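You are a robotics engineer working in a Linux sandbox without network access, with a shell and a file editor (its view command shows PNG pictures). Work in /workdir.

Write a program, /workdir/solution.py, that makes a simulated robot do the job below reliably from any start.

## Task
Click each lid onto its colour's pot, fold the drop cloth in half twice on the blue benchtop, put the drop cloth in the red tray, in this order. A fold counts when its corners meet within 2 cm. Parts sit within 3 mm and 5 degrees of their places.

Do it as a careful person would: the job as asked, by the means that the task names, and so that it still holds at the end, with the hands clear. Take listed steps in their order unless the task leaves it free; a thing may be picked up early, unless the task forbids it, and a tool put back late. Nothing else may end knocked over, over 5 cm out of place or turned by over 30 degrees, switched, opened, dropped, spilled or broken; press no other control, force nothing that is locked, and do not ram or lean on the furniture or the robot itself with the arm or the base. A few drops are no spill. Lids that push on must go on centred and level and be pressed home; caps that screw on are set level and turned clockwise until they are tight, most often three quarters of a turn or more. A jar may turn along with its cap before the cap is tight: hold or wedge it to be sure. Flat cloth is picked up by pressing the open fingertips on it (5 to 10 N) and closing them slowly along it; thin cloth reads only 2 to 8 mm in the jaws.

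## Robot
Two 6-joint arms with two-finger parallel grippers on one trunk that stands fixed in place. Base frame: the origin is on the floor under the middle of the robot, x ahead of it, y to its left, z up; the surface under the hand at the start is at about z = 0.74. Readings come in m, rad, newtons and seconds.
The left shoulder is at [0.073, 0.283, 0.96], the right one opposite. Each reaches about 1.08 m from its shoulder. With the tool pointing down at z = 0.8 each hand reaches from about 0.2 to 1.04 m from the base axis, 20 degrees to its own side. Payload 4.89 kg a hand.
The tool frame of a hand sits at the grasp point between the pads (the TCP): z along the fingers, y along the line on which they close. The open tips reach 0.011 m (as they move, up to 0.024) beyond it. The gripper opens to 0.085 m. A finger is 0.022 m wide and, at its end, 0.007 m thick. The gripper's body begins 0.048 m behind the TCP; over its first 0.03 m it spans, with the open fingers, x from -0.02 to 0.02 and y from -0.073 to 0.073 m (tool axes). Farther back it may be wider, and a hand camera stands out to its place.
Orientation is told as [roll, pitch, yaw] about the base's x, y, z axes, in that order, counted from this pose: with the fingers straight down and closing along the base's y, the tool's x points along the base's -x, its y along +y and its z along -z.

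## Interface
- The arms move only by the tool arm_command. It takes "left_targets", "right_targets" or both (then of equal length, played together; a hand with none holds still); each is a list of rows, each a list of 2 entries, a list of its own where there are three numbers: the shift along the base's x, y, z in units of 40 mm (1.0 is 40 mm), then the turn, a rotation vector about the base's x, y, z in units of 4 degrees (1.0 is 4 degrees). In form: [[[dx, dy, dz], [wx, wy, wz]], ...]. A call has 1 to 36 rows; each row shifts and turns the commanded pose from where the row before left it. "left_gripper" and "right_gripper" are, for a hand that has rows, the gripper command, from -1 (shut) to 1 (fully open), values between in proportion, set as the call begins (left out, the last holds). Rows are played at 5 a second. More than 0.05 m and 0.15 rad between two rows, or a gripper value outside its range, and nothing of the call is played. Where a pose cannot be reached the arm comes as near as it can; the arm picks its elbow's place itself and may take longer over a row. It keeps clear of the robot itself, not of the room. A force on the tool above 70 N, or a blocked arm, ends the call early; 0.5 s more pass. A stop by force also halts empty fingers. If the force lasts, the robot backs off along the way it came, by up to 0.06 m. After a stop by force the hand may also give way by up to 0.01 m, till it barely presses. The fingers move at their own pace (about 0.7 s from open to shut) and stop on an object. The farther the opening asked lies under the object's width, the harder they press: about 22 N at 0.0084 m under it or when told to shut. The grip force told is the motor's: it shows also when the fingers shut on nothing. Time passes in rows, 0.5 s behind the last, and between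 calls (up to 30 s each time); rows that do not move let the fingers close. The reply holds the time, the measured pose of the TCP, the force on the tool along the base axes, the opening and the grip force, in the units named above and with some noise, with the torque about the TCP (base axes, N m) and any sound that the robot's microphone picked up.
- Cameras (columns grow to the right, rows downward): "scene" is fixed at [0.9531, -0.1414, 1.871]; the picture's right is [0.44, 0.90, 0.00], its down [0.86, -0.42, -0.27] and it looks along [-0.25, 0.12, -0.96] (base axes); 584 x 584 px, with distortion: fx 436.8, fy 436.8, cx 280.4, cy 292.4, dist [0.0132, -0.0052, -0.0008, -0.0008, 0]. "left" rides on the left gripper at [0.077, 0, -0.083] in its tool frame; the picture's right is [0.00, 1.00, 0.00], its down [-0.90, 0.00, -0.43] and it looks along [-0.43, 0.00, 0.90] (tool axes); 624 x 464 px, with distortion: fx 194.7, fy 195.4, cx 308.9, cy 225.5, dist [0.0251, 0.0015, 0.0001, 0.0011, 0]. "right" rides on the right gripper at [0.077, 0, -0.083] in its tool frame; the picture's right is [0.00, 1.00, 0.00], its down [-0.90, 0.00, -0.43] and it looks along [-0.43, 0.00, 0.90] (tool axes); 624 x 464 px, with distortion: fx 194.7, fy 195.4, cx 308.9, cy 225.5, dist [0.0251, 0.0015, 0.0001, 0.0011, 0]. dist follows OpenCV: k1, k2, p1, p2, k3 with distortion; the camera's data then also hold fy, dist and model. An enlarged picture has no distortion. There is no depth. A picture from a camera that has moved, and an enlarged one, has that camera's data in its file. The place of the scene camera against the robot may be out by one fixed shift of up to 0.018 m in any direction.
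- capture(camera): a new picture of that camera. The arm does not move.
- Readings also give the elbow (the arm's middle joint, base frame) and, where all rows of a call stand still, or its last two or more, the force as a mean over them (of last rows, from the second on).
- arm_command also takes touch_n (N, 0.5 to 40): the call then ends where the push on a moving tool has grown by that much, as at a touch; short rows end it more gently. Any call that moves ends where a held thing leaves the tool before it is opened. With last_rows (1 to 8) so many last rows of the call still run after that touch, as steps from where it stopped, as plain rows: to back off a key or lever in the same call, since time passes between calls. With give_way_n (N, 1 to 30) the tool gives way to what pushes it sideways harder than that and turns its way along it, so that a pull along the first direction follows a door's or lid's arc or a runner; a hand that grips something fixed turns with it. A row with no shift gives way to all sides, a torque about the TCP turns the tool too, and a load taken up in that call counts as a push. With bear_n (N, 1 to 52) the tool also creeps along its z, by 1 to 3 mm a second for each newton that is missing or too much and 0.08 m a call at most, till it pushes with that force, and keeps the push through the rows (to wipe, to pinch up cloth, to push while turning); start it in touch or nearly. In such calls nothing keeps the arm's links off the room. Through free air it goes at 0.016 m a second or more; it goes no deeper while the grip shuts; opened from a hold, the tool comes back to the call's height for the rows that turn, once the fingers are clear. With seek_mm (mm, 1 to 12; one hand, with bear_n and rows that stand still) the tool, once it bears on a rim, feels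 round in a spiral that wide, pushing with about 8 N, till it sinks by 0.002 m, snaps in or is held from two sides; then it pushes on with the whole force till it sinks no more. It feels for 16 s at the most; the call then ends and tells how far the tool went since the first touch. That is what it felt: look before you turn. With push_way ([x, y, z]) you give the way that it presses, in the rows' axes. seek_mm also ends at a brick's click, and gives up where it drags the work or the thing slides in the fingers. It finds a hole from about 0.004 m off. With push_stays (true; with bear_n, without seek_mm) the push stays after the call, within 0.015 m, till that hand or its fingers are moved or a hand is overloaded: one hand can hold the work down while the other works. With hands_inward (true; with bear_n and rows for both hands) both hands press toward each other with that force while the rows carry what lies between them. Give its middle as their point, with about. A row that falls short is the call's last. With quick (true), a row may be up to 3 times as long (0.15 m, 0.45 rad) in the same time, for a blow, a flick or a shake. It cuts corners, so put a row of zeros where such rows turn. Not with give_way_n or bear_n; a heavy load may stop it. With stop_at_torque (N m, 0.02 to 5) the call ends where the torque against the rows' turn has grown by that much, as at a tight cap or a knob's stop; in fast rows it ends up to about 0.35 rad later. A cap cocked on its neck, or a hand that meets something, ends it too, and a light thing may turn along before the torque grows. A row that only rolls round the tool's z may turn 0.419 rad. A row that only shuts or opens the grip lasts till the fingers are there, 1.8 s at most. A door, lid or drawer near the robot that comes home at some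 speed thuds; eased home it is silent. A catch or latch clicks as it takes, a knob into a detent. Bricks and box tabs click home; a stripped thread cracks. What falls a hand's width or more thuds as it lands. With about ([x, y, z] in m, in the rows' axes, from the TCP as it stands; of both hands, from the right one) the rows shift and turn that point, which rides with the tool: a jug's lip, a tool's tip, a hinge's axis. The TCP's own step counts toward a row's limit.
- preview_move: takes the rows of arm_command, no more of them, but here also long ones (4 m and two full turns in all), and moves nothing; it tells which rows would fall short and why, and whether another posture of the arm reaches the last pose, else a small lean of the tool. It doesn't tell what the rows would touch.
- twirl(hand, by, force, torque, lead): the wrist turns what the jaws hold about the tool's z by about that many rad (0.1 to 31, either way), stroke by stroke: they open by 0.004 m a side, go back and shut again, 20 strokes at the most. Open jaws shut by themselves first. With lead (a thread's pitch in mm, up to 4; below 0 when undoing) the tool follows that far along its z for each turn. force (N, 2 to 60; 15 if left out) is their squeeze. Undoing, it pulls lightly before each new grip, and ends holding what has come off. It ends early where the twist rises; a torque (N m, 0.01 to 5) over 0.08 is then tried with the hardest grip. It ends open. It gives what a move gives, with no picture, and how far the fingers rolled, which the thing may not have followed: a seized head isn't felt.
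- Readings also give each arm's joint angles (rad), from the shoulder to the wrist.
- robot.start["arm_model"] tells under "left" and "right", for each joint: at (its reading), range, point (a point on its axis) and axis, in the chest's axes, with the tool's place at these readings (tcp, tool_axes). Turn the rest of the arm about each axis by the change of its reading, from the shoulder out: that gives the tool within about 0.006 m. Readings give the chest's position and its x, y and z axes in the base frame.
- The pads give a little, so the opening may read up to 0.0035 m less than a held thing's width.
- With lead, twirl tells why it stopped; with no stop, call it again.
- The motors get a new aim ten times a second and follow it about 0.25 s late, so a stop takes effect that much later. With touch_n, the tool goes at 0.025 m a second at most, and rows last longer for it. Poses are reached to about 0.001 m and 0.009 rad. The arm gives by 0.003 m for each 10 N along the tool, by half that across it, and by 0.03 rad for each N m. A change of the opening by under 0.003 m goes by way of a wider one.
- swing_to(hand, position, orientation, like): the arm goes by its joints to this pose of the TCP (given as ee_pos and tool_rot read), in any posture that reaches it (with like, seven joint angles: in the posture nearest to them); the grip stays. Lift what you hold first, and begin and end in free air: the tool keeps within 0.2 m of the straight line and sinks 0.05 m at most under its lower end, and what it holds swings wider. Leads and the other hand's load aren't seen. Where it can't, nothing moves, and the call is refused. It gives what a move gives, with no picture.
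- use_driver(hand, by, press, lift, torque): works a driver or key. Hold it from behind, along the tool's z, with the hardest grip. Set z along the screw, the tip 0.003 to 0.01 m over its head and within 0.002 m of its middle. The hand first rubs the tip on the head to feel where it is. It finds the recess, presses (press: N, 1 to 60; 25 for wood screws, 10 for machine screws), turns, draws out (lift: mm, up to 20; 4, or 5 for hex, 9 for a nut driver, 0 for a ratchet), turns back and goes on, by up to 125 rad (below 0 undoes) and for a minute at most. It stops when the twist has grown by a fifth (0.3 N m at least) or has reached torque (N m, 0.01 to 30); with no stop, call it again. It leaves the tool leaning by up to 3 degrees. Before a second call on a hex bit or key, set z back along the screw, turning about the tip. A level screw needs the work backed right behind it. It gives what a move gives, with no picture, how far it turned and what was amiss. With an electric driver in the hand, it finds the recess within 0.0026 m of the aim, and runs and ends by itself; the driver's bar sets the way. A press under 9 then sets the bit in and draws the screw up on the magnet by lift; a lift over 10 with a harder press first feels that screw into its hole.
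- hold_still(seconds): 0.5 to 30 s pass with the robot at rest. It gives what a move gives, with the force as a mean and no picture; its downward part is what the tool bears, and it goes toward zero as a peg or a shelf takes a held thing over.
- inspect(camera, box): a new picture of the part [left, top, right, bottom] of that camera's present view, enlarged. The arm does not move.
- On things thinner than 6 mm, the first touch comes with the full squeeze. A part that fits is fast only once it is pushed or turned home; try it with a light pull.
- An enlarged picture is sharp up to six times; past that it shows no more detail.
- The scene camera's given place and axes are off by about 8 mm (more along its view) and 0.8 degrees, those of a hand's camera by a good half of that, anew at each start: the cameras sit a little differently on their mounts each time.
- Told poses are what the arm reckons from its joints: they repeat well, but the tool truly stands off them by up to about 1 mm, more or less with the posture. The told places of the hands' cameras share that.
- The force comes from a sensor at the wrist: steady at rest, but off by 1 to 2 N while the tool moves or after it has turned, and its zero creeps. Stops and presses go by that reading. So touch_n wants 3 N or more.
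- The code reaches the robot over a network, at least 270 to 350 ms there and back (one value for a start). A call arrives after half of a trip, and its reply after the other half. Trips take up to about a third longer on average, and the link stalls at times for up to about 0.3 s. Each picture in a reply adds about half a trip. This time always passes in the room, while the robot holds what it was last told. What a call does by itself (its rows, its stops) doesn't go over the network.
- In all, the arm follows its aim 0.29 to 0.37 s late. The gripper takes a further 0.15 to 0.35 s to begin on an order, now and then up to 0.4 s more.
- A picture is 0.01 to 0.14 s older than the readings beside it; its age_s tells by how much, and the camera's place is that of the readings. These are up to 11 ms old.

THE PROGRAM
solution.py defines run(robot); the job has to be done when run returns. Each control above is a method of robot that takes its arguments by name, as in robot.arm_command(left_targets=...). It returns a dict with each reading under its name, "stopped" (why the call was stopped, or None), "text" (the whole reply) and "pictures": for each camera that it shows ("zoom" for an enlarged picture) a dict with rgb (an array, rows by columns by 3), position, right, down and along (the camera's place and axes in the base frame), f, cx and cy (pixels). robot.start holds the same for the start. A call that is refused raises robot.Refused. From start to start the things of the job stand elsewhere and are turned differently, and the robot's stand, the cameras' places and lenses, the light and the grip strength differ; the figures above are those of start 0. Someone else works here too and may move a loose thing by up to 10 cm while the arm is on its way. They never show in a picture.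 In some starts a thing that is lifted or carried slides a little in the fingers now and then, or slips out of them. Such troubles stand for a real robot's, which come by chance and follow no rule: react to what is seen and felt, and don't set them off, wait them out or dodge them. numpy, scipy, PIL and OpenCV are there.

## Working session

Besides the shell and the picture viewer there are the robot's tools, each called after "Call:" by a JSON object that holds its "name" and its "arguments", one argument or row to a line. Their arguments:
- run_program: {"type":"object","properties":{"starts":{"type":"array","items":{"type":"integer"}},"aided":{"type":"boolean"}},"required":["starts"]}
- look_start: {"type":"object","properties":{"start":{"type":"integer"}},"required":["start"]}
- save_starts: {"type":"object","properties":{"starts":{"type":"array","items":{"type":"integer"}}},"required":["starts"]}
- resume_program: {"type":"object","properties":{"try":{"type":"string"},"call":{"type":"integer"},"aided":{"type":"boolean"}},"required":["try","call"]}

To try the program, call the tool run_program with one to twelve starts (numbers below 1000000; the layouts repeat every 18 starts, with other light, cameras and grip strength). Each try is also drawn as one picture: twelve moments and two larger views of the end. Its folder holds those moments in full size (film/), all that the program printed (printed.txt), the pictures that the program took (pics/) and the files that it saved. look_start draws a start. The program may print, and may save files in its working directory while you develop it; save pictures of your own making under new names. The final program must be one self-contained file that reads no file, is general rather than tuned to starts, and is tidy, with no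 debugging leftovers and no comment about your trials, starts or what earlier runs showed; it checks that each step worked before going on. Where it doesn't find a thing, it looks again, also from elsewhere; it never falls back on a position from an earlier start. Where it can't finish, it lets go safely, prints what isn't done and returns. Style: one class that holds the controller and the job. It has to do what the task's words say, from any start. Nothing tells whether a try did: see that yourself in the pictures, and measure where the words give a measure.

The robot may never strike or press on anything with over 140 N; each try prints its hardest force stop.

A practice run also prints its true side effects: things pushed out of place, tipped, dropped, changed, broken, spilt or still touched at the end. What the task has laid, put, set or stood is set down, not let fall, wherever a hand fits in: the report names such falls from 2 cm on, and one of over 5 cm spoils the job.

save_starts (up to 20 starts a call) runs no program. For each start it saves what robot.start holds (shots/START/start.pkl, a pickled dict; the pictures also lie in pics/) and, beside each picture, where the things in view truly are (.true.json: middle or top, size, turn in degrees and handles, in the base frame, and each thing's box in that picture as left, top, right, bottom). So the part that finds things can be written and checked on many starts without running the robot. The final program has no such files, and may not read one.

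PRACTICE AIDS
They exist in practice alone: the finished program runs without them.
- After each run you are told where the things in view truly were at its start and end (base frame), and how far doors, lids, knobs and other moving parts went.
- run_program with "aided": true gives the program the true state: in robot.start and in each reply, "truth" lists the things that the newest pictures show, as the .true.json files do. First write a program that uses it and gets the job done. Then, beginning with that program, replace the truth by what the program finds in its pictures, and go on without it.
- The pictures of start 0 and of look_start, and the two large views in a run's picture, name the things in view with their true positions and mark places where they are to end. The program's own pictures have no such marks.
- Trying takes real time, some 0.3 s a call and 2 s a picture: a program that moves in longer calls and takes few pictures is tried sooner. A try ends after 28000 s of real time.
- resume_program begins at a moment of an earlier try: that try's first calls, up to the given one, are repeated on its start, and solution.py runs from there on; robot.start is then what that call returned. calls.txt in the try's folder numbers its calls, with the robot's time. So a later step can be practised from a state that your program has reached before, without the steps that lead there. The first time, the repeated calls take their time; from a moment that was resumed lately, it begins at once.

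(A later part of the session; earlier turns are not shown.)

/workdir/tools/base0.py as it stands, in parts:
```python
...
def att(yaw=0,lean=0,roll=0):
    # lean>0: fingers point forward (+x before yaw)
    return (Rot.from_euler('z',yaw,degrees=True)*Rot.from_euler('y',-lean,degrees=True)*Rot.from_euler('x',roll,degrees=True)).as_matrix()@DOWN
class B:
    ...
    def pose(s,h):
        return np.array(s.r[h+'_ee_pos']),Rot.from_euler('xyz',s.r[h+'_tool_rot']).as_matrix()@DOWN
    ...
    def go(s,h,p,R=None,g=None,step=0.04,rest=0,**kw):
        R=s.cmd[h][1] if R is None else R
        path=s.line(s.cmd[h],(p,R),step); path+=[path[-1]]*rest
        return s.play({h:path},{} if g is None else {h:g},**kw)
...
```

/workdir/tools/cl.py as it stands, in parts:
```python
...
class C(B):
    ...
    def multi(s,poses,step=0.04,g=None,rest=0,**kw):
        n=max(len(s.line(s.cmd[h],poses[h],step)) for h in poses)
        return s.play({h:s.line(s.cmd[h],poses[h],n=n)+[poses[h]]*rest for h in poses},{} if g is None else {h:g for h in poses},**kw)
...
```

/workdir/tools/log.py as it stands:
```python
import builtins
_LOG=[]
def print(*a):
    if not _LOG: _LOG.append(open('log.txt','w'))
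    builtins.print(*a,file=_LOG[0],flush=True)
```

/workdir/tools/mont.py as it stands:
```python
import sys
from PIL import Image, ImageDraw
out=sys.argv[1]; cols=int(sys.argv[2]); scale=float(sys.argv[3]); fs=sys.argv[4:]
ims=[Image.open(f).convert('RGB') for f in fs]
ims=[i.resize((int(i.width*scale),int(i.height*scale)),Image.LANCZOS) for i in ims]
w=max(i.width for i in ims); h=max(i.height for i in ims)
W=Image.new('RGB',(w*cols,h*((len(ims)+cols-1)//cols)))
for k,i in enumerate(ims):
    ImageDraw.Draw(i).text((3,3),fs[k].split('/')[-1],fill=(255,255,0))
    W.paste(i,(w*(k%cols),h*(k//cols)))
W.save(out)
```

```bash
cd /workdir; ls runs/018_start187/pics; python3 -c "
import pickle,pprint
d=pickle.load(open('runs/018_start187/data.pkl','rb'))
for e in d: print(e['tag'],e['hand'],e['pic']['rgb'].shape,{k:v for k,v in e['pic'].items() if k!='rgb'},e['opening'])
pprint.pprint(d[0]['truth'],width=200)
"; cat runs/018_start187/log.txt | cut -c1-250
```

```text
000_left.json
000_left.png
000_right.json
000_right.png
000_scene.json
000_scene.png
002_zoom.json
002_zoom.png
003_right.json
003_right.png
006_zoom.json
006_zoom.png
008_zoom.json
008_zoom.png
011_zoom.json
011_zoom.png
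013_zoom.json
013_zoom.png
021_zoom.json
021_zoom.png
029_zoom.json
029_zoom.png
036_zoom.json
036_zoom.png
044_zoom.json
044_zoom.png
052_zoom.json
052_zoom.png
060_zoom.json
060_zoom.png
064_right.json
064_right.png
067_right.json
067_right.png
069_right.json
069_right.png
overview left (458, 624, 3) {'position': array([0.6808, 0.3006, 1.1348]), 'right': array([2.5e-03, 1.0e+00, 9.0e-04]), 'down': array([ 0.813 , -0.0025,  0.5822]), 'along': array([ 5.822e-01, -7.000e-04, -8.130e-01]), 'f': 296.4, 'cx': 308.6, 'cy': 330.8, 'age_s': 0.029} 0.0
overview right (464, 624, 3) {'position': array([ 0.6914, -0.4009,  1.1443]), 'right': array([-0.0021,  1.    ,  0.0011]), 'down': array([0.7641, 0.0008, 0.645 ]), 'along': array([ 0.645 ,  0.0022, -0.7641]), 'f': 194.7, 'cx': 308.9, 'cy': 225.5, 'fy': 195.4, 'dist': array([0.0251, 0.0015, 0.0001, 0.0011, 0.    ]), 'model': 'radial', 'age_s': 0.038} 0.0
cal left (458, 624, 3) {'position': array([0.9164, 0.3163, 0.958 ]), 'right': array([-0.818 ,  0.5752,  0.0033]), 'down': array([0.3685, 0.5196, 0.7708]), 'along': array([ 0.4416,  0.6318, -0.637 ]), 'f': 343.8, 'cx': 307.7, 'cy': 383.8, 'age_s': 0.051} 0.0
cal left (458, 624, 3) {'position': array([0.9063, 0.3849, 0.9036]), 'right': array([-2.3e-03,  1.0e+00,  9.0e-04]), 'down': array([6.355e-01, 7.000e-04, 7.721e-01]), 'along': array([ 0.7721,  0.0024, -0.6355]), 'f': 343.8, 'cx': 307.7, 'cy': 383.8, 'age_s': 0.044} 0.0
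cal left (458, 624, 3) {'position': array([0.9171, 0.4542, 0.9579]), 'right': array([0.821 , 0.571 , 0.0024]), 'down': array([ 0.3631, -0.5254,  0.7695]), 'along': array([ 0.4406, -0.6309, -0.6386]), 'f': 343.8, 'cx': 307.7, 'cy': 383.8, 'age_s': 0.046} 0.0
lid blue left (458, 624, 3) {'position': array([0.6703, 0.2505, 0.8749]), 'right': array([0.002 , 1.    , 0.0043]), 'down': array([ 0.7029, -0.0045,  0.7112]), 'along': array([ 0.7113,  0.0016, -0.7029]), 'f': 466.2, 'cx': 305.4, 'cy': 319.2, 'age_s': 0.026} 0.06
pot blue left (458, 624, 3) {'position': array([0.887 , 0.475 , 0.8672]), 'right': array([0.0024, 1.    , 0.0045]), 'down': array([ 0.7036, -0.0048,  0.7105]), 'along': array([ 0.7106,  0.0014, -0.7036]), 'f': 338.6, 'cx': 307.8, 'cy': 265.1, 'age_s': 0.049} 0.0395
lid black left (458, 624, 3) {'position': array([0.6971, 0.5595, 0.8741]), 'right': array([0.0017, 1.    , 0.0021]), 'down': array([ 0.6995, -0.0026,  0.7146]), 'along': array([ 7.146e-01,  2.000e-04, -6.995e-01]), 'f': 466.2, 'cx': 305.4, 'cy': 319.2, 'age_s': 0.027} 0.0608
pot black left (458, 624, 3) {'position': array([0.8862, 0.2962, 0.8665]), 'right': array([-0.    ,  1.    , -0.0035]), 'down': array([0.6993, 0.0025, 0.7148]), 'along': array([ 0.7148, -0.0025, -0.6993]), 'f': 338.6, 'cx': 307.8, 'cy': 265.1, 'age_s': 0.05} 0.0395
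lid yellow left (458, 624, 3) {'position': array([0.6437, 0.5971, 0.8901]), 'right': array([-0.0073,  1.    ,  0.0031]), 'down': array([0.8167, 0.0041, 0.5771]), 'along': array([ 0.577 ,  0.0069, -0.8167]), 'f': 466.2, 'cx': 305.4, 'cy': 319.2, 'age_s': 0.05} 0.0608
pot yellow left (458, 624, 3) {'position': array([0.8415, 0.3554, 0.8832]), 'right': array([-0.0075,  1.    ,  0.0031]), 'down': array([0.8161, 0.0044, 0.5778]), 'along': array([ 0.5778,  0.0069, -0.8161]), 'f': 338.6, 'cx': 307.8, 'cy': 265.1, 'age_s': 0.04} 0.0401
after left (458, 624, 3) {'position': array([0.8803, 0.3855, 1.0121]), 'right': array([4.0e-04, 1.0e+00, 2.7e-03]), 'down': array([ 0.7041, -0.0022,  0.7102]), 'along': array([ 0.7102,  0.0017, -0.704 ]), 'f': 343.8, 'cx': 307.7, 'cy': 383.8, 'age_s': 0.029} 0.0
cloth right (464, 624, 3) {'position': array([0.8053, 0.0149, 1.0955]), 'right': array([0.7721, 0.6355, 0.0036]), 'down': array([ 0.4842, -0.592 ,  0.6444]), 'along': array([ 0.4115, -0.4958, -0.7647]), 'f': 194.7, 'cx': 308.9, 'cy': 225.5, 'fy': 195.4, 'dist': array([0.0251, 0.0015, 0.0001, 0.0011, 0.    ]), 'model': 'radial', 'age_s': 0.035} 0.0
cloth right (464, 624, 3) {'position': array([ 0.8103, -0.0533,  1.0889]), 'right': array([-0.647 ,  0.7624,  0.006 ]), 'down': array([0.5819, 0.4887, 0.6501]), 'along': array([ 0.4928,  0.4241, -0.7598]), 'f': 194.7, 'cx': 308.9, 'cy': 225.5, 'fy': 195.4, 'dist': array([0.0251, 0.0015, 0.0001, 0.0011, 0.    ]), 'model': 'radial', 'age_s': 0.025} 0.0
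cloth right (464, 624, 3) {'position': array([0.7993, 0.0064, 0.967 ]), 'right': array([-0.0077,  1.    ,  0.0048]), 'down': array([0.7011, 0.002 , 0.7131]), 'along': array([ 0.713 ,  0.0088, -0.7011]), 'f': 194.7, 'cx': 308.9, 'cy': 225.5, 'fy': 195.4, 'dist': array([0.0251, 0.0015, 0.0001, 0.0011, 0.    ]), 'model': 'radial', 'age_s': 0.029} 0.0
{'black pot lid': {'centre': [0.805, 0.559, 0.746], 'foot_top_z': [0.74, 0.752], 'name': 'black pot lid', 'size': [0.04, 0.04, 0.012], 'tilt': 0, 'yaw': -32.0},
 'blue benchtop': {'name': 'blue benchtop', 'size': [0.7, 1.38], 'top': [1.035, 0.05, 0.74], 'yaw': 0.0},
 'blue pot lid': {'centre': [0.778, 0.25, 0.746], 'foot_top_z': [0.74, 0.752], 'name': 'blue pot lid', 'size': [0.04, 0.04, 0.012], 'tilt': 0, 'yaw': -9.0},
 'cloth tray': {'name': 'cloth tray', 'size': [0.204, 0.274], 'top': [0.92, -0.372, 0.744], 'yaw': -107.0},
 'drop cloth': {'centre': [0.882, 0.008, 0.741],
                'corners': [[1.013, 0.212, 0.741], [0.717, 0.194, 0.741], [0.749, -0.202, 0.741], [1.045, -0.174, 0.741]],
                'lies_open': 1.0,
                'name': 'drop cloth',
                'own_corners': [[0.717, 0.194, 0.741], [0.749, -0.202, 0.741], [1.045, -0.174, 0.741], [1.013, 0.212, 0.741]],
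                'top_z': 0.751},
 'green pot lid': {'centre': [0.84, 0.377, 0.746], 'foot_top_z': [0.74, 0.752], 'name': 'green pot lid', 'size': [0.04, 0.04, 0.012], 'tilt': 0, 'yaw': 168.0},
 'orange pot lid': {'centre': [0.722, 0.448, 0.746], 'foot_top_z': [0.74, 0.752], 'name': 'orange pot lid', 'size': [0.04, 0.04, 0.012], 'tilt': 0, 'yaw': -126.0},
 'paint pot set': {'centre': [0.965, 0.385, 0.758], 'foot_top_z': [0.74, 0.776], 'name': 'paint pot set', 'size': [0.236, 0.116, 0.036], 'tilt': 0, 'yaw': -90.0},
 'pink pot lid': {'centre': [0.854, 0.442, 0.746], 'foot_top_z': [0.74, 0.752], 'name': 'pink pot lid', 'size': [0.04, 0.04, 0.012], 'tilt': 0, 'yaw': -5.0},
 'purple pot lid': {'centre': [0.713, 0.27, 0.746], 'foot_top_z': [0.74, 0.752], 'name': 'purple pot lid', 'size': [0.04, 0.04, 0.012], 'tilt': 0, 'yaw': 172.0},
 'red pot lid': {'centre': [0.851, 0.255, 0.746], 'foot_top_z': [0.74, 0.752], 'name': 'red pot lid', 'size': [0.04, 0.04, 0.012], 'tilt': 0, 'yaw': -33.0},
 'red tray': {'centre': [0.92, -0.372, 0.755], 'foot_top_z': [0.74, 0.77], 'name': 'red tray', 'size': [0.21, 0.28, 0.03], 'tilt': 0, 'yaw': -107.0},
 'yellow pot lid': {'centre': [0.737, 0.597, 0.746], 'foot_top_z': [0.74, 0.752], 'name': 'yellow pot lid', 'size': [0.04, 0.04, 0.012], 'tilt': 0, 'yaw': -170.0}}
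over 3.2 ('left', [0.7703, 0.3001, 1.0664], [-0.4, -0.5, 0.4], 0.0, 32.0) ('right', [0.7873, -0.3996, 1.085], [-0.6, 0.0, 0.4], 0.0, 30.5) []
cal 6.9 ('left', [0.9763, 0.4019, 0.9143], [0.9, -1.5, 0.8], 0.0, 32.6) []
cal 10.1 ('left', [1.0105, 0.3849, 0.8602], [-0.6, -0.8, 0.5], 0.0, 32.0) []
cal 13.4 ('left', [0.9763, 0.3683, 0.9142], [-1.8, -0.7, 0.3], 0.0, 32.6) []
grip blue 21.7 ('left', [0.7701, 0.2498, 0.7672], [-0.3, -0.5, 0.9], 0.0395, 40.5) []
over 26.0 ('left', [0.9868, 0.4746, 0.8146], [-0.8, -0.4, 0.4], 0.0395, 40.9) []
touch 29.8 ('left', [0.9872, 0.4745, 0.7961], [-0.5, -0.2, 0.4], 0.0395, 40.7) ["stopped in row 13 (left hand): the force on the tool changed by as much as was asked; the commanded pose now lies on the row's line, as far along as the tool got"]
  rise 0.02950675593157759
press 32.7 ('left', [0.9871, 0.4743, 0.7948], [-0.4, -2.2, 14.3], 0.0395, 41.0) ['heard: snap']
  rise 0.02820675593157751
open 35.0 ('left', [0.987, 0.4744, 0.7947], [0.3, 0.5, 0.1], 0.0488, 0.1) []
up 36.6 ('left', [0.987, 0.4744, 0.8256], [0.9, 0.4, 0.1], 0.0488, 0.2) []
grip black 44.2 ('left', [0.7976, 0.5595, 0.7667], [0.6, -0.8, 0.7], 0.0395, 41.2) []
over 48.8 ('left', [0.9868, 0.2957, 0.8143], [0.0, -0.2, 0.0], 0.0395, 40.8) []
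touch 52.4 ('left', [0.9872, 0.2953, 0.796], [0.1, 0.6, 1.5], 0.0395, 40.8) ["stopped in row 12 (left hand): the force on the tool changed by as much as was asked; the commanded pose now lies on the row's line, as far along as the tool got"]
  rise 0.0294067559315776
press 55.2 ('left', [0.987, 0.2947, 0.7948], [-1.8, -3.4, 12.1], 0.0395, 40.6) ['heard: snap']
  rise 0.02820675593157751
open 57.5 ('left', [0.9869, 0.2946, 0.7948], [0.1, -0.3, -1.0], 0.0488, 0.1) []
up 59.2 ('left', [0.987, 0.2952, 0.8268], [0.2, 0.0, -0.7], 0.0488, 0.1) []
grip yellow 67.5 ('left', [0.733, 0.5978, 0.7662], [0.0, 0.1, -0.5], 0.0401, 41.2) []
over 71.8 ('left', [0.9311, 0.3557, 0.814], [0.7, -0.6, -1.2], 0.0401, 40.3) []
touch 75.4 ('left', [0.9308, 0.3557, 0.7952], [0.1, 0.0, 1.3], 0.0401, 40.4) ["stopped in row 12 (left hand): the force on the tool changed by as much as was asked; the commanded pose now lies on the row's line, as far along as the tool got"]
  rise 0.029434734052286693
press 78.2 ('left', [0.9308, 0.3555, 0.7939], [0.4, 0.2, 1.1], 0.0401, 41.2) ['heard: snap', "stopped in row 10 (left hand): the force on the tool changed by as much as was asked; the commanded pose now lies on the row's line, as far along as the too
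  rise 0.028134734052286725
open 79.8 ('left', [0.9315, 0.3561, 0.794], [0.1, -0.2, 0.4], 0.0477, 0.1) []
up 81.3 ('left', [0.931, 0.3554, 0.8258], [-0.7, -0.3, 0.3], 0.0477, 0.0) []
cal 89.9 ('right', [0.8666, -0.0584, 1.0353], [-4.2, 1.3, -0.1], 0.0, 31.3) ['right hand out of reach, approached as far as the arm can: row 10 (row 10: joint 3 at its end (1 is at the shoulder); short by 0.028 m and 0.07 rad)']
cal 94.2 ('right', [0.8839, 0.009, 1.0297], [2.4, -1.1, 0.9], 0.0, 31.2) []
cal 97.1 ('right', [0.9005, 0.0076, 0.9163], [-0.4, 0.5, 0.7], 0.0, 30.7) []
```

```bash
cd /workdir; python3 tools/mont.py /tmp/m.png 4 0.75 $(for i in 0 1 2 3 4 5 6 7 8 9 10 11; do echo shots/$i/pics/000_scene.png; done)
```

```text
(no output)
```

View /tmp/m.png

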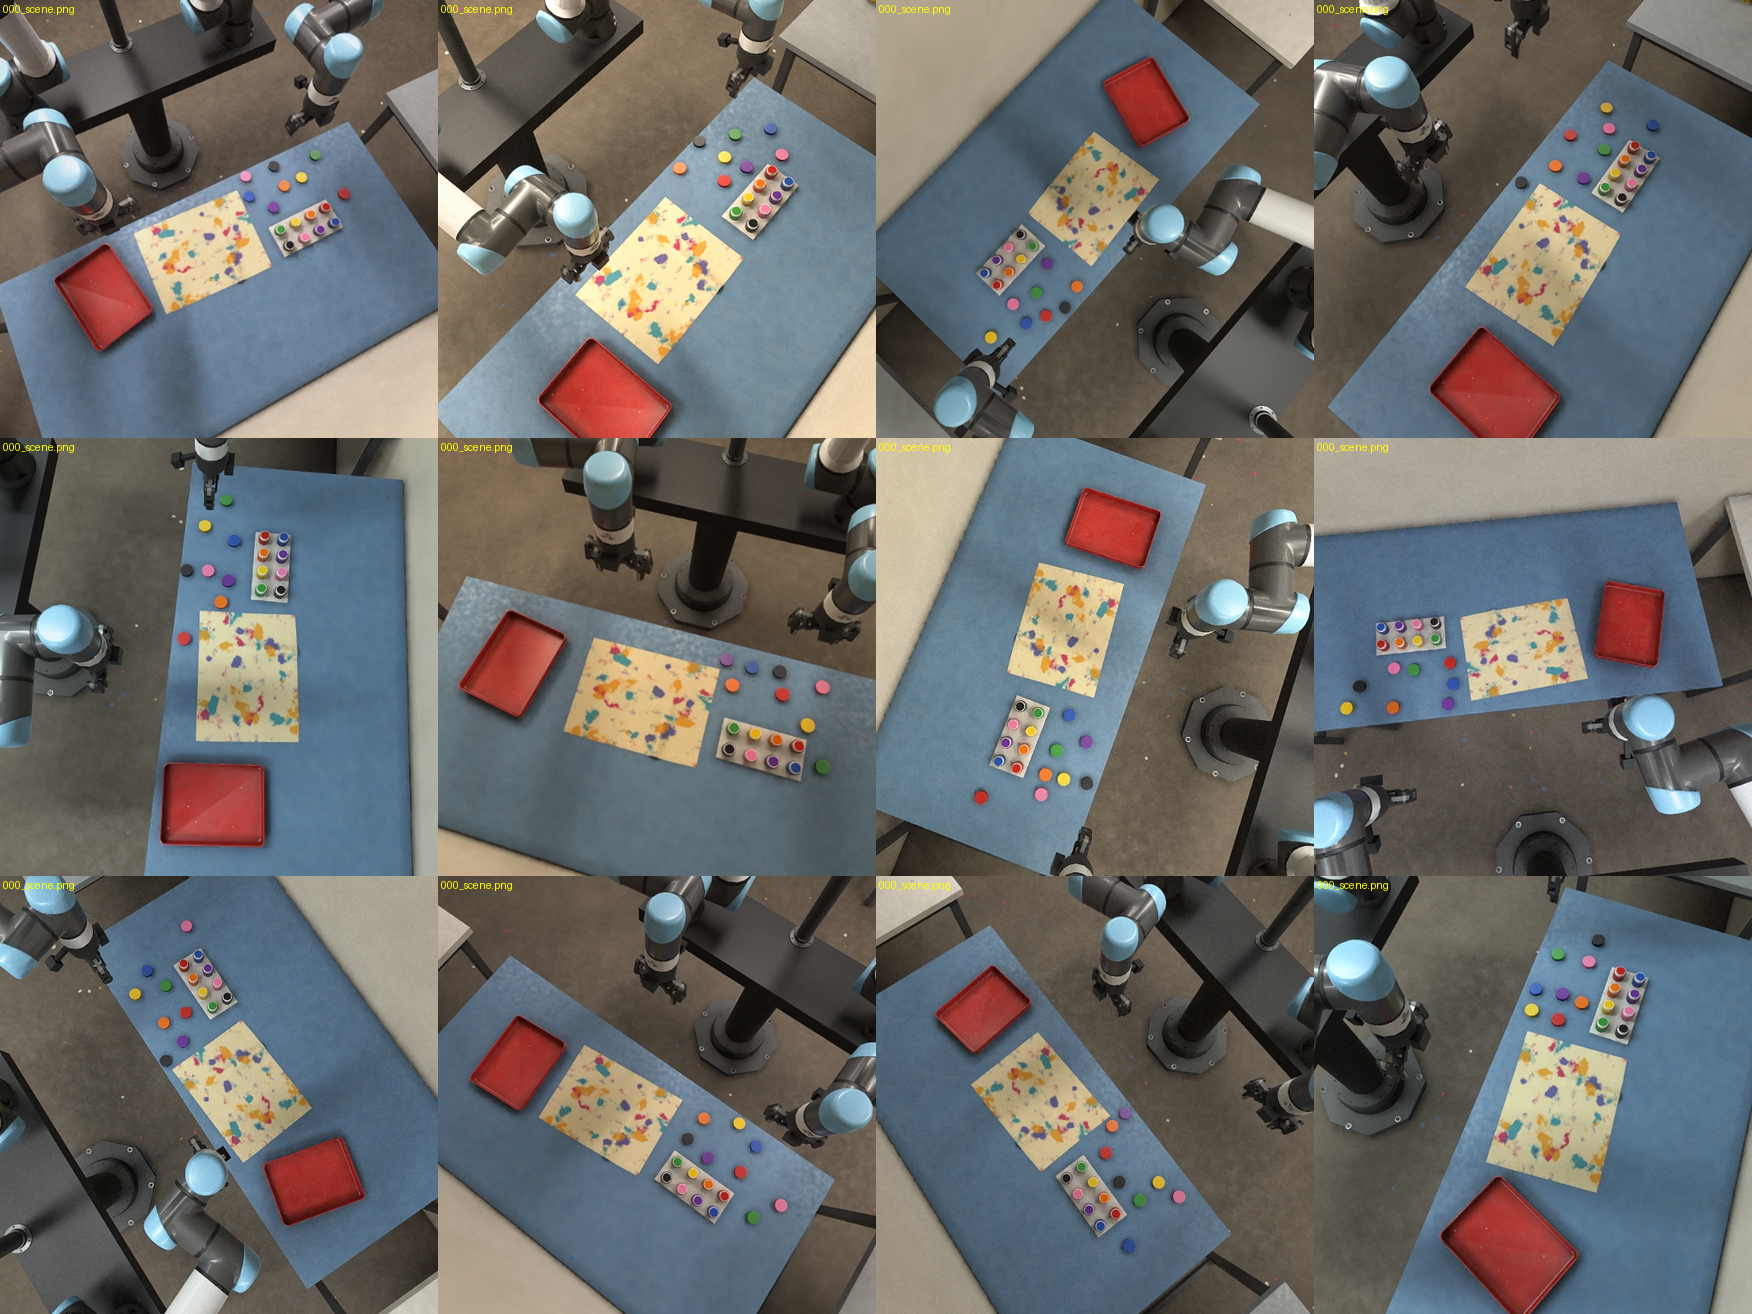

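```bash
cd /workdir; d=runs/018_start184/pics; python3 tools/mont.py /tmp/m.png 3 1.0 $(ls $d/*zoom.png | sed -n '1p;5p;6p;7p;9p;10p;11p') $(ls $d/*right.png | sed -n '2p;3p')
```

```text
(no output)
```

View /tmp/m.png

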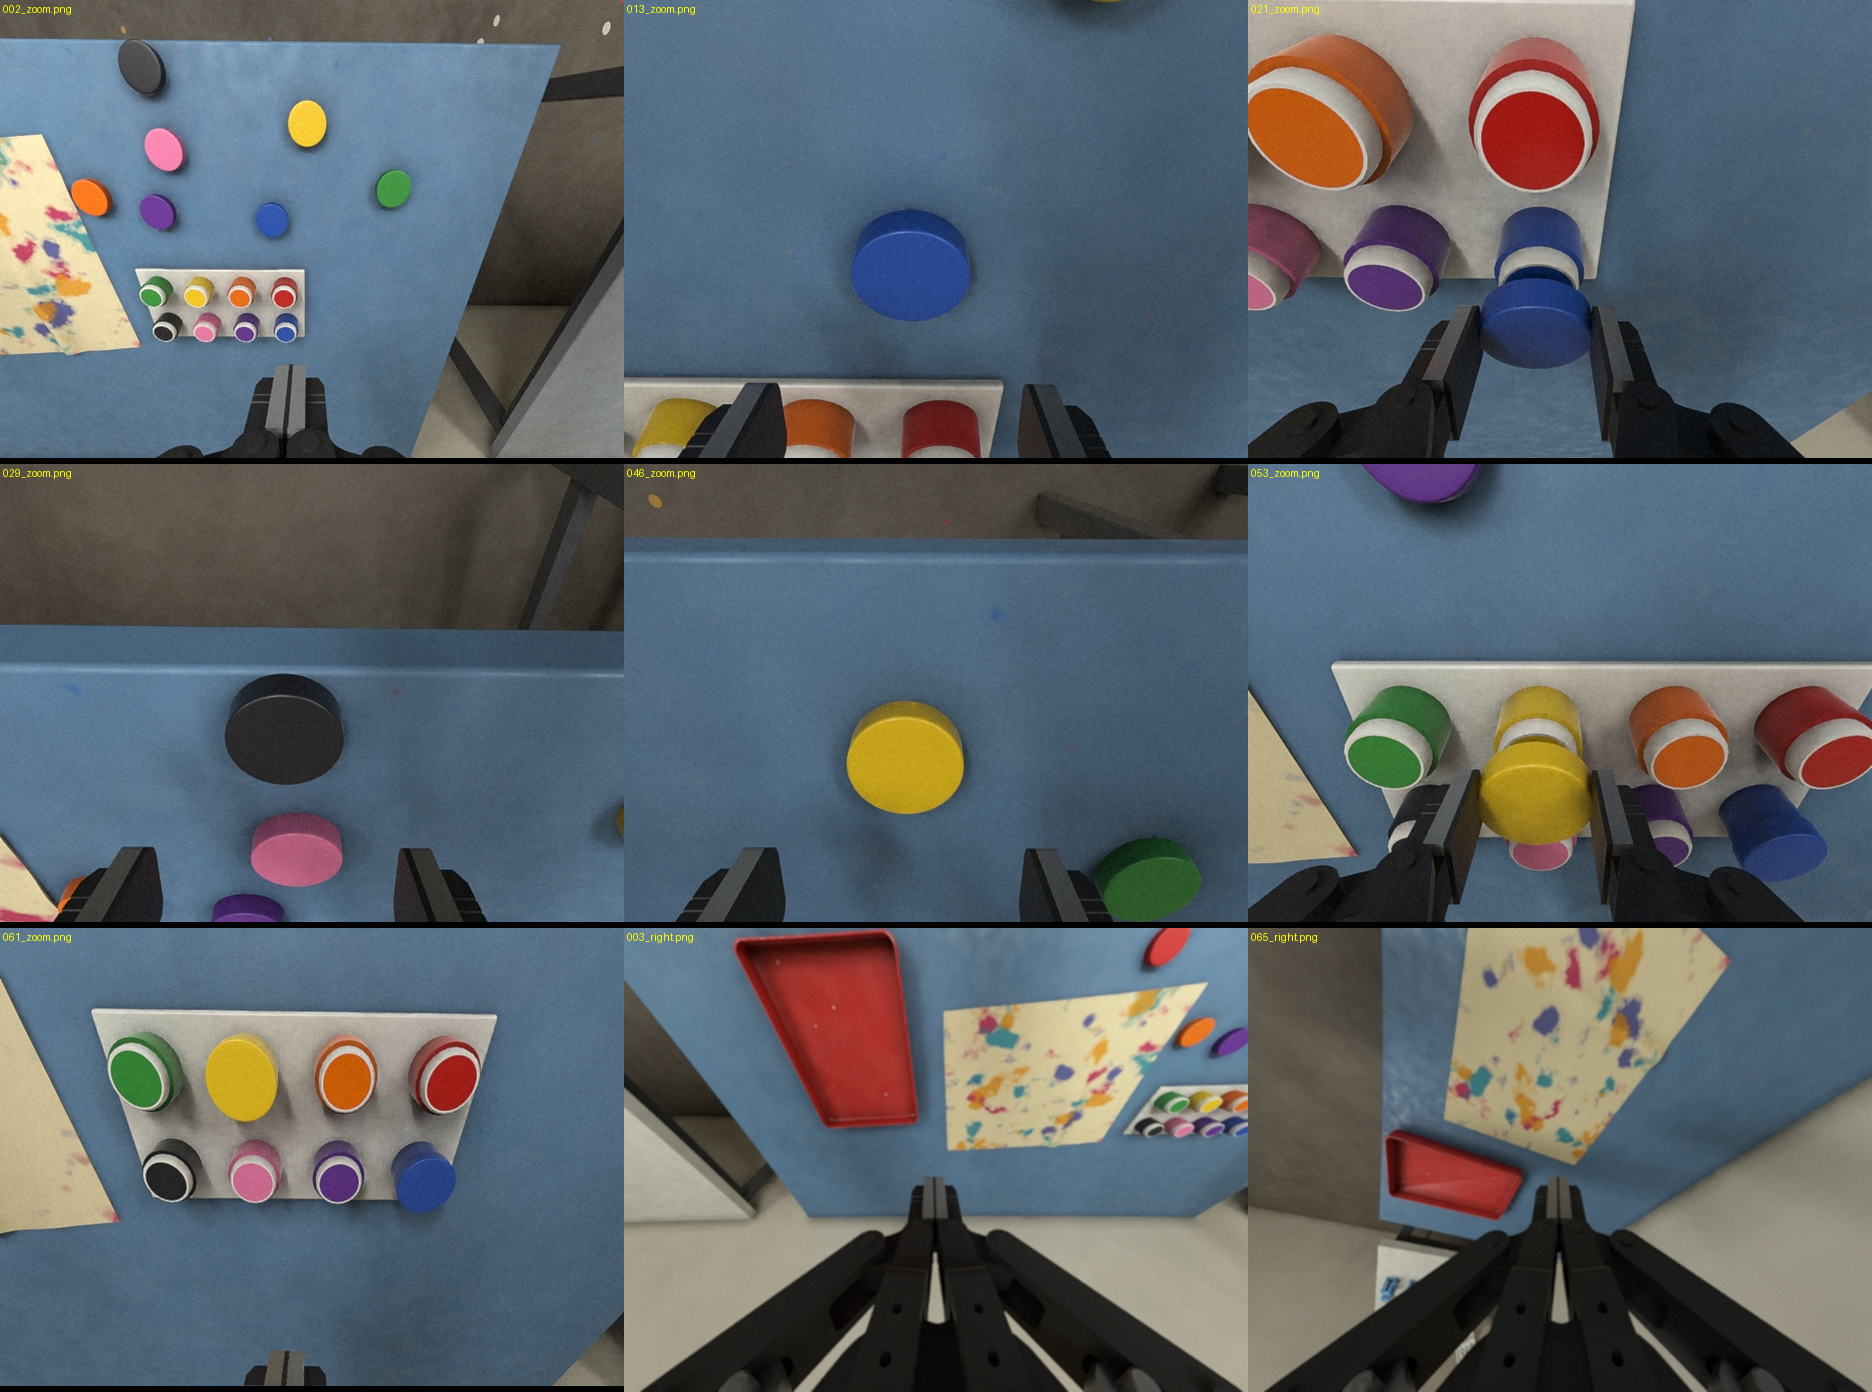

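```bash
cd /workdir; head -c 1200 runs/018_start184/calls.txt; echo; ls runs/018_start184; python3 -c "
import pickle,json,numpy as np
for i in range(18):
    s=pickle.load(open(f'shots/{i}/start.pkl','rb')); p=s['pictures']['scene']
    t=json.load(open(f'shots/{i}/pics/000_scene.true.json'))
    T={x['name']:x for x in (t if isinstance(t,list) else t['things'])}
    tr=T.get('red tray'); a=np.radians(tr['yaw']); c=np.array(tr['centre'][:2]); ex=np.array([np.cos(a),np.sin(a)]); ey=np.array([-ex[1],ex[0]])
    cs=[c+sx*0.105*ex+sy*0.14*ey for sx in(-1,1) for sy in (-1,1)]
    print(i,np.round(p['position'],2),round(p['f']),p['rgb'].shape,np.round(s['left_ee_pos'],2),np.round(s['right_ee_pos'],2),'bench',T['blue benchtop']['top'][:2],'tray',tr['centre'][:2],tr['yaw'],'ymax',np.round(max(cs,key=lambda q:q[1]),3),'gap',round(T['paint pot set']['centre'][1]-0.118-max(q[1] for q in cs),3))
print([k for k in s])
"
```

```text
1 3.1 s arm_command
2 3.5 s inspect
3 4.1 s capture
4 7.3 s arm_command
5 7.7 s inspect
6 10.9 s arm_command
7 11.3 s inspect
8 14.5 s arm_command
9 14.9 s inspect
10 18.1 s arm_command
11 18.5 s inspect
12 20.1 s arm_command
13 21.9 s arm_command
14 23.7 s arm_command
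15 25.4 s arm_command
16 27.6 s arm_command
17 28.0 s inspect
18 31.7 s arm_command
19 34.7 s arm_command
20 37.2 s arm_command
21 39.0 s arm_command
22 42.2 s arm_command
23 42.6 s inspect
24 44.1 s arm_command
25 46.0 s arm_command
26 47.7 s arm_command
27 49.3 s arm_command
28 52.3 s arm_command
29 52.8 s inspect
30 55.9 s arm_command
31 59.5 s arm_command
32 61.3 s arm_command
33 62.9 s arm_command
34 66.2 s arm_command
35 66.6 s inspect
36 68.2 s arm_command
37 70.1 s arm_command
38 71.7 s arm_command
39 73.4 s arm_command
40 76.2 s arm_command
41 76.6 s inspect
42 80.2 s arm_command
43 83.2 s arm_command
44 84.8 s arm_command
45 86.4 s arm_command
46 88.7 s arm_command
47 89.1 s inspect
48 92.7 s arm_command
49 95.9 s arm_command
50 96.4 s capture
51 100.8 s arm_command
52 101.1 s capture
53 103.9 s arm_command
54 104.3 s capture

calls.txt
data.pkl
film
film.png
log.txt
pics
printed.txt
solution.py
0 [ 0.95 -0.14  1.87] 437 (584, 584, 3) [0.63 0.34 1.01] [ 0.67 -0.26  1.07] bench [0.935, -0.05] tray [0.765, -0.428] -79.0 ymax [ 0.882 -0.298] gap 0.465
1 [ 1.06 -0.45  2.16] 687 (584, 584, 3) [0.67 0.37 1.05] [ 0.69 -0.24  1.  ] bench [0.935, -0.05] tray [0.901, -0.447] -88.0 ymax [ 1.037 -0.337] gap 0.504Traceback (most recent call last):
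  File "<string>", line 7, in <module>
    tr=T.get('red tray'); a=np.radians(tr['yaw']); c=np.array(tr['centre'][:2]); ex=np.array([np.cos(a),np.sin(a)]); ey=np.array([-ex[1],ex[0]])
                                       ~~^^^^^^^
TypeError: 'NoneType' object is not subscriptable
```

```bash
cd /workdir; python3 -c "
import pickle,json,numpy as np
for i in range(18):
    s=pickle.load(open(f'shots/{i}/start.pkl','rb')); p=s['pictures']['scene']; T={}
    for c in ('scene','left','right'):
        t=json.load(open(f'shots/{i}/pics/000_{c}.true.json'))
        T.update({x['name']:x for x in (t if isinstance(t,list) else t['things'])})
    tr=T.get('cloth tray'); a=np.radians(tr['yaw']); c=np.array(tr['top'][:2]); ex=np.array([np.cos(a),np.sin(a)]); ey=np.array([-ex[1],ex[0]])
    cs=[c+sx*0.105*ex+sy*0.14*ey for sx in(-1,1) for sy in (-1,1)]
    print(i,np.round(p['position'],2),round(p['f']),np.round(s['left_ee_pos'],2),np.round(s['right_ee_pos'],2),'bench',T['blue benchtop']['top'][:2],'tray',tr['top'][:2],tr['yaw'],'ymax',np.round(max(cs,key=lambda q:q[1]),3),'gap',round(T['paint pot set']['centre'][1]-0.118-max(q[1] for q in cs),3))
print([k for k in s])
"
```

```text
0 [ 0.95 -0.14  1.87] 437 [0.63 0.34 1.01] [ 0.67 -0.26  1.07] bench [0.935, -0.05] tray [0.765, -0.428] -79.0 ymax [ 0.882 -0.298] gap 0.465
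1 [ 1.06 -0.45  2.16] 687 [0.67 0.37 1.05] [ 0.69 -0.24  1.  ] bench [0.935, -0.05] tray [0.901, -0.447] -88.0 ymax [ 1.037 -0.337] gap 0.504
2 [ 0.66 -0.03  1.94] 445 [0.66 0.36 1.  ] [ 0.6  -0.16  1.01] bench [0.935, -0.15] tray [0.89, -0.566] -109.0 ymax [ 0.792 -0.421] gap 0.488Traceback (most recent call last):
  File "<string>", line 10, in <module>
    print(i,np.round(p['position'],2),round(p['f']),np.round(s['left_ee_pos'],2),np.round(s['right_ee_pos'],2),'bench',T['blue benchtop']['top'][:2],'tray',tr['top'][:2],tr['yaw'],'ymax',np.round(max(cs,key=lambda q:q[1]),3),'gap',round(T['paint pot set']['centre'][1]-0.118-max(q[1] for q in cs),3))
                                                                                                                                                                                                                                             ~^^^^^^^^^^^^^^^^^
KeyError: 'paint pot set'
```

```bash
cd /workdir; cat > tools/layouts.py <<'E'
import pickle,json,numpy as np
def truth(i):
    T={}
    for c in ('scene','left','right'):
        t=json.load(open(f'/workdir/shots/{i%18}/pics/000_{c}.true.json'))
        T.update({x['name']:x for x in (t if isinstance(t,list) else t['things'])})
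    return T
E
python3 -c "
from tools.layouts import *
for i in range(18):
    s=pickle.load(open(f'shots/{i}/start.pkl','rb')); p=s['pictures']['scene']; T=truth(i)
    tr=T.get('cloth tray'); a=np.radians(tr['yaw']); c=np.array(tr['top'][:2]); ex=np.array([np.cos(a),np.sin(a)]); ey=np.array([-ex[1],ex[0]])
    cs=[c+sx*0.105*ex+sy*0.14*ey for sx in(-1,1) for sy in (-1,1)]; b=T['blue benchtop']['top']
    print(i,np.round(p['position'],2),round(p['f']),'xb',round(b[0]-.35,3),'potR',round(b[1]+.217,3),'tray',tr['top'][:2],tr['yaw'],'ymax',np.round(max(cs,key=lambda q:q[1]),3),'gap',round(b[1]+.217-max(q[1] for q in cs),3),'cloth',T['drop cloth']['centre'][:2])
print([k for k in s])
"
```

```text
0 [ 0.95 -0.14  1.87] 437 xb 0.585 potR 0.167 tray [0.765, -0.428] -79.0 ymax [ 0.882 -0.298] gap 0.465 cloth [0.773, -0.071]
1 [ 1.06 -0.45  2.16] 687 xb 0.585 potR 0.167 tray [0.901, -0.447] -88.0 ymax [ 1.037 -0.337] gap 0.504 cloth [0.79, -0.09]
2 [ 0.66 -0.03  1.94] 445 xb 0.585 potR 0.067 tray [0.89, -0.566] -109.0 ymax [ 0.792 -0.421] gap 0.488 cloth [0.8, -0.178]
3 [ 0.99 -0.25  1.86] 515 xb 0.635 potR 0.267 tray [0.959, -0.366] -94.0 ymax [ 0.827 -0.251] gap 0.518 cloth [0.863, 0.008]
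4 [ 0.76 -0.39  1.88] 508 xb 0.635 potR 0.067 tray [0.792, -0.543] -86.0 ymax [ 0.924 -0.428] gap 0.495 cloth [0.864, -0.172]
5 [1.07 0.02 1.87] 525 xb 0.585 potR 0.167 tray [0.815, -0.475] -100.0 ymax [ 0.695 -0.347] gap 0.514 cloth [0.819, -0.074]
6 [0.77 0.12 1.95] 486 xb 0.635 potR 0.167 tray [0.873, -0.472] -88.0 ymax [ 1.009 -0.362] gap 0.529 cloth [0.903, -0.096]
7 [0.54 0.05 1.91] 467 xb 0.685 potR 0.267 tray [0.92, -0.372] -107.0 ymax [ 0.817 -0.231] gap 0.498 cloth [0.882, 0.008]
8 [ 0.6  -0.06  1.96] 481 xb 0.585 potR 0.267 tray [0.785, -0.374] -104.0 ymax [ 0.675 -0.238] gap 0.505 cloth [0.764, 0.006]
9 [0.92 0.03 1.91] 458 xb 0.585 potR 0.067 tray [0.876, -0.541] -86.0 ymax [ 1.008 -0.426] gap 0.493 cloth [0.82, -0.191]
10 [0.95 0.25 1.91] 458 xb 0.685 potR 0.217 tray [0.886, -0.409] -81.0 ymax [ 1.008 -0.283] gap 0.5 cloth [0.917, -0.023]
11 [ 0.87 -0.37  1.85] 558 xb 0.635 potR 0.217 tray [0.845, -0.408] -114.0 ymax [ 0.76  -0.255] gap 0.472 cloth [0.85, -0.028]
12 [0.75 0.01 1.98] 448 xb 0.585 potR 0.117 tray [0.875, -0.538] -99.0 ymax [ 0.753 -0.412] gap 0.529 cloth [0.764, -0.133]
13 [0.86 0.06 1.91] 488 xb 0.585 potR 0.217 tray [0.896, -0.389] -111.0 ymax [ 0.803 -0.241] gap 0.458 cloth [0.786, -0.043]
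14 [ 0.6  -0.18  1.9 ] 507 xb 0.585 potR 0.117 tray [0.842, -0.507] -88.0 ymax [ 0.978 -0.397] gap 0.514 cloth [0.826, -0.143]
15 [ 0.58 -0.35  1.89] 537 xb 0.585 potR 0.067 tray [0.853, -0.557] -88.0 ymax [ 0.989 -0.447] gap 0.514 cloth [0.809, -0.193]
16 [ 0.65 -0.28  1.91] 495 xb 0.585 potR 0.067 tray [0.762, -0.546] -91.0 ymax [ 0.624 -0.439] gap 0.506 cloth [0.784, -0.201]
17 [ 0.52 -0.09  1.94] 460 xb 0.585 potR 0.167 tray [0.788, -0.458] -91.0 ymax [ 0.65  -0.351] gap 0.518 cloth [0.86, -0.08]
['stopped', 'text', 'clock', 'left_ee_pos', 'left_tool_rot', 'left_force', 'left_ft_torque', 'left_opening', 'left_finger_force', 'left_joint angles', 'left_elbow', 'right_ee_pos', 'right_tool_rot', 'right_force', 'right_ft_torque', 'right_opening', 'right_finger_force', 'right_joint angles', 'right_elbow', 'chest position', 'chest axes', 'pictures', 'arm_model']
```

```bash
cd /workdir; cat > tools/e14.py <<'E'
CAM=np.array([0.077,0,-0.083])
def run(robot):
    b=C(robot); data=[]
    T={t['name']:t for t in b.truth}
    def shot(tag,h,box=None):
        r=b.robot.capture(camera=h) if box is None else b.robot.inspect(camera=h,box=box)
        p=r['pictures'][h if box is None else 'zoom']
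        T.update({t['name']:t for t in r['truth']})
        data.append(dict(tag=tag,hand=h,pic=p,pose=b.pose(h) if h!='scene' else None,truth=dict(T),opening=b.r.get(h+'_opening'),keys=list(r)))
    def view(P,dist,yaw,lean,low=8):
        R=att(yaw,lean); return (np.array(P)-dist*att(yaw,lean+low)[:,2]-R@CAM,R)
    def box(c,hx,hy):
        p=robot.start['pictures']['scene']; d=np.array([[c[0]+a*hx,c[1]+e*hy,0.75] for a in(-1,1) for e in(-1,1)])-p['position']; z=d@p['along']
        u=p['cx']+p['f']*(d@p['right'])/z; v=p['cy']+p['f']*(d@p['down'])/z
        return [int(np.clip(x,0,584)) for x in (u.min(),v.min(),u.max(),v.max())]
    park={'left':(np.array([0.42,0.55,1.0]),att()),'right':(np.array([0.42,-0.55,1.0]),att())}
    b.multi(park,g=0,log='park')
    shot('scene','scene'); bx,by,_=T['blue benchtop']['top']
    for dy in(-0.42,0,0.42): shot('tile','scene',box([bx-0.12,by+dy],0.25,0.26))
    K=np.array(T['drop cloth']['centre'])
    for h,s in(('right',-1),('left',1)):
        for dist,yaw,lean in [(0.27,50,15),(0.17,-10,15),(0.27,-70,15)]:
            b.multi({h:view(K+[-0.02,s*0.07,0],dist,s*yaw,lean)},rest=1,log='cal'); shot('cal',h,[104,0,520,310])
        if h=='right':
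            b.multi({h:view(K,0.36,0,10)},rest=1,log='cloth'); shot('cloth',h,[104,0,520,310])
            b.multi({h:view(T['cloth tray']['top'],0.36,0,10)},rest=1,log='tray'); shot('tray',h,[104,0,520,310])
            b.multi({h:park[h]})
    for n,yaw in (('blue',0),('red',-60),('black',60)):
        l=np.array(T[n+' pot lid']['centre']); R=att(yaw,15)
        b.go(h,np.array([l[0],l[1],0.8])-0.0227*R[:,2],R,g=0.055,rest=1)
        shot('lid '+n,h,[182,90,442,284])
    P=np.array([bx-0.07,by+0.335,0.776])
    b.go(h,b.cmd[h][0]+[0,0,0.05])
    b.multi({h:view(P,0.22,0,15)},g=0,rest=1); shot('pots',h,[132,0,492,268])
    for dx,dy in((-0.03,-0.09),(0.03,0.03)):
        R=att(0,20); b.go(h,P+[dx+0.03,dy,0.017]-0.0227*R[:,2],R,g=0.04,rest=1,log='over'); shot('pot',h,[132,70,492,338])
    pickle.dump(data,open('data.pkl','wb'))
E
cat tools/log.py tools/base0.py tools/cl.py tools/e14.py > solution.py
```

```text
(no output)
```

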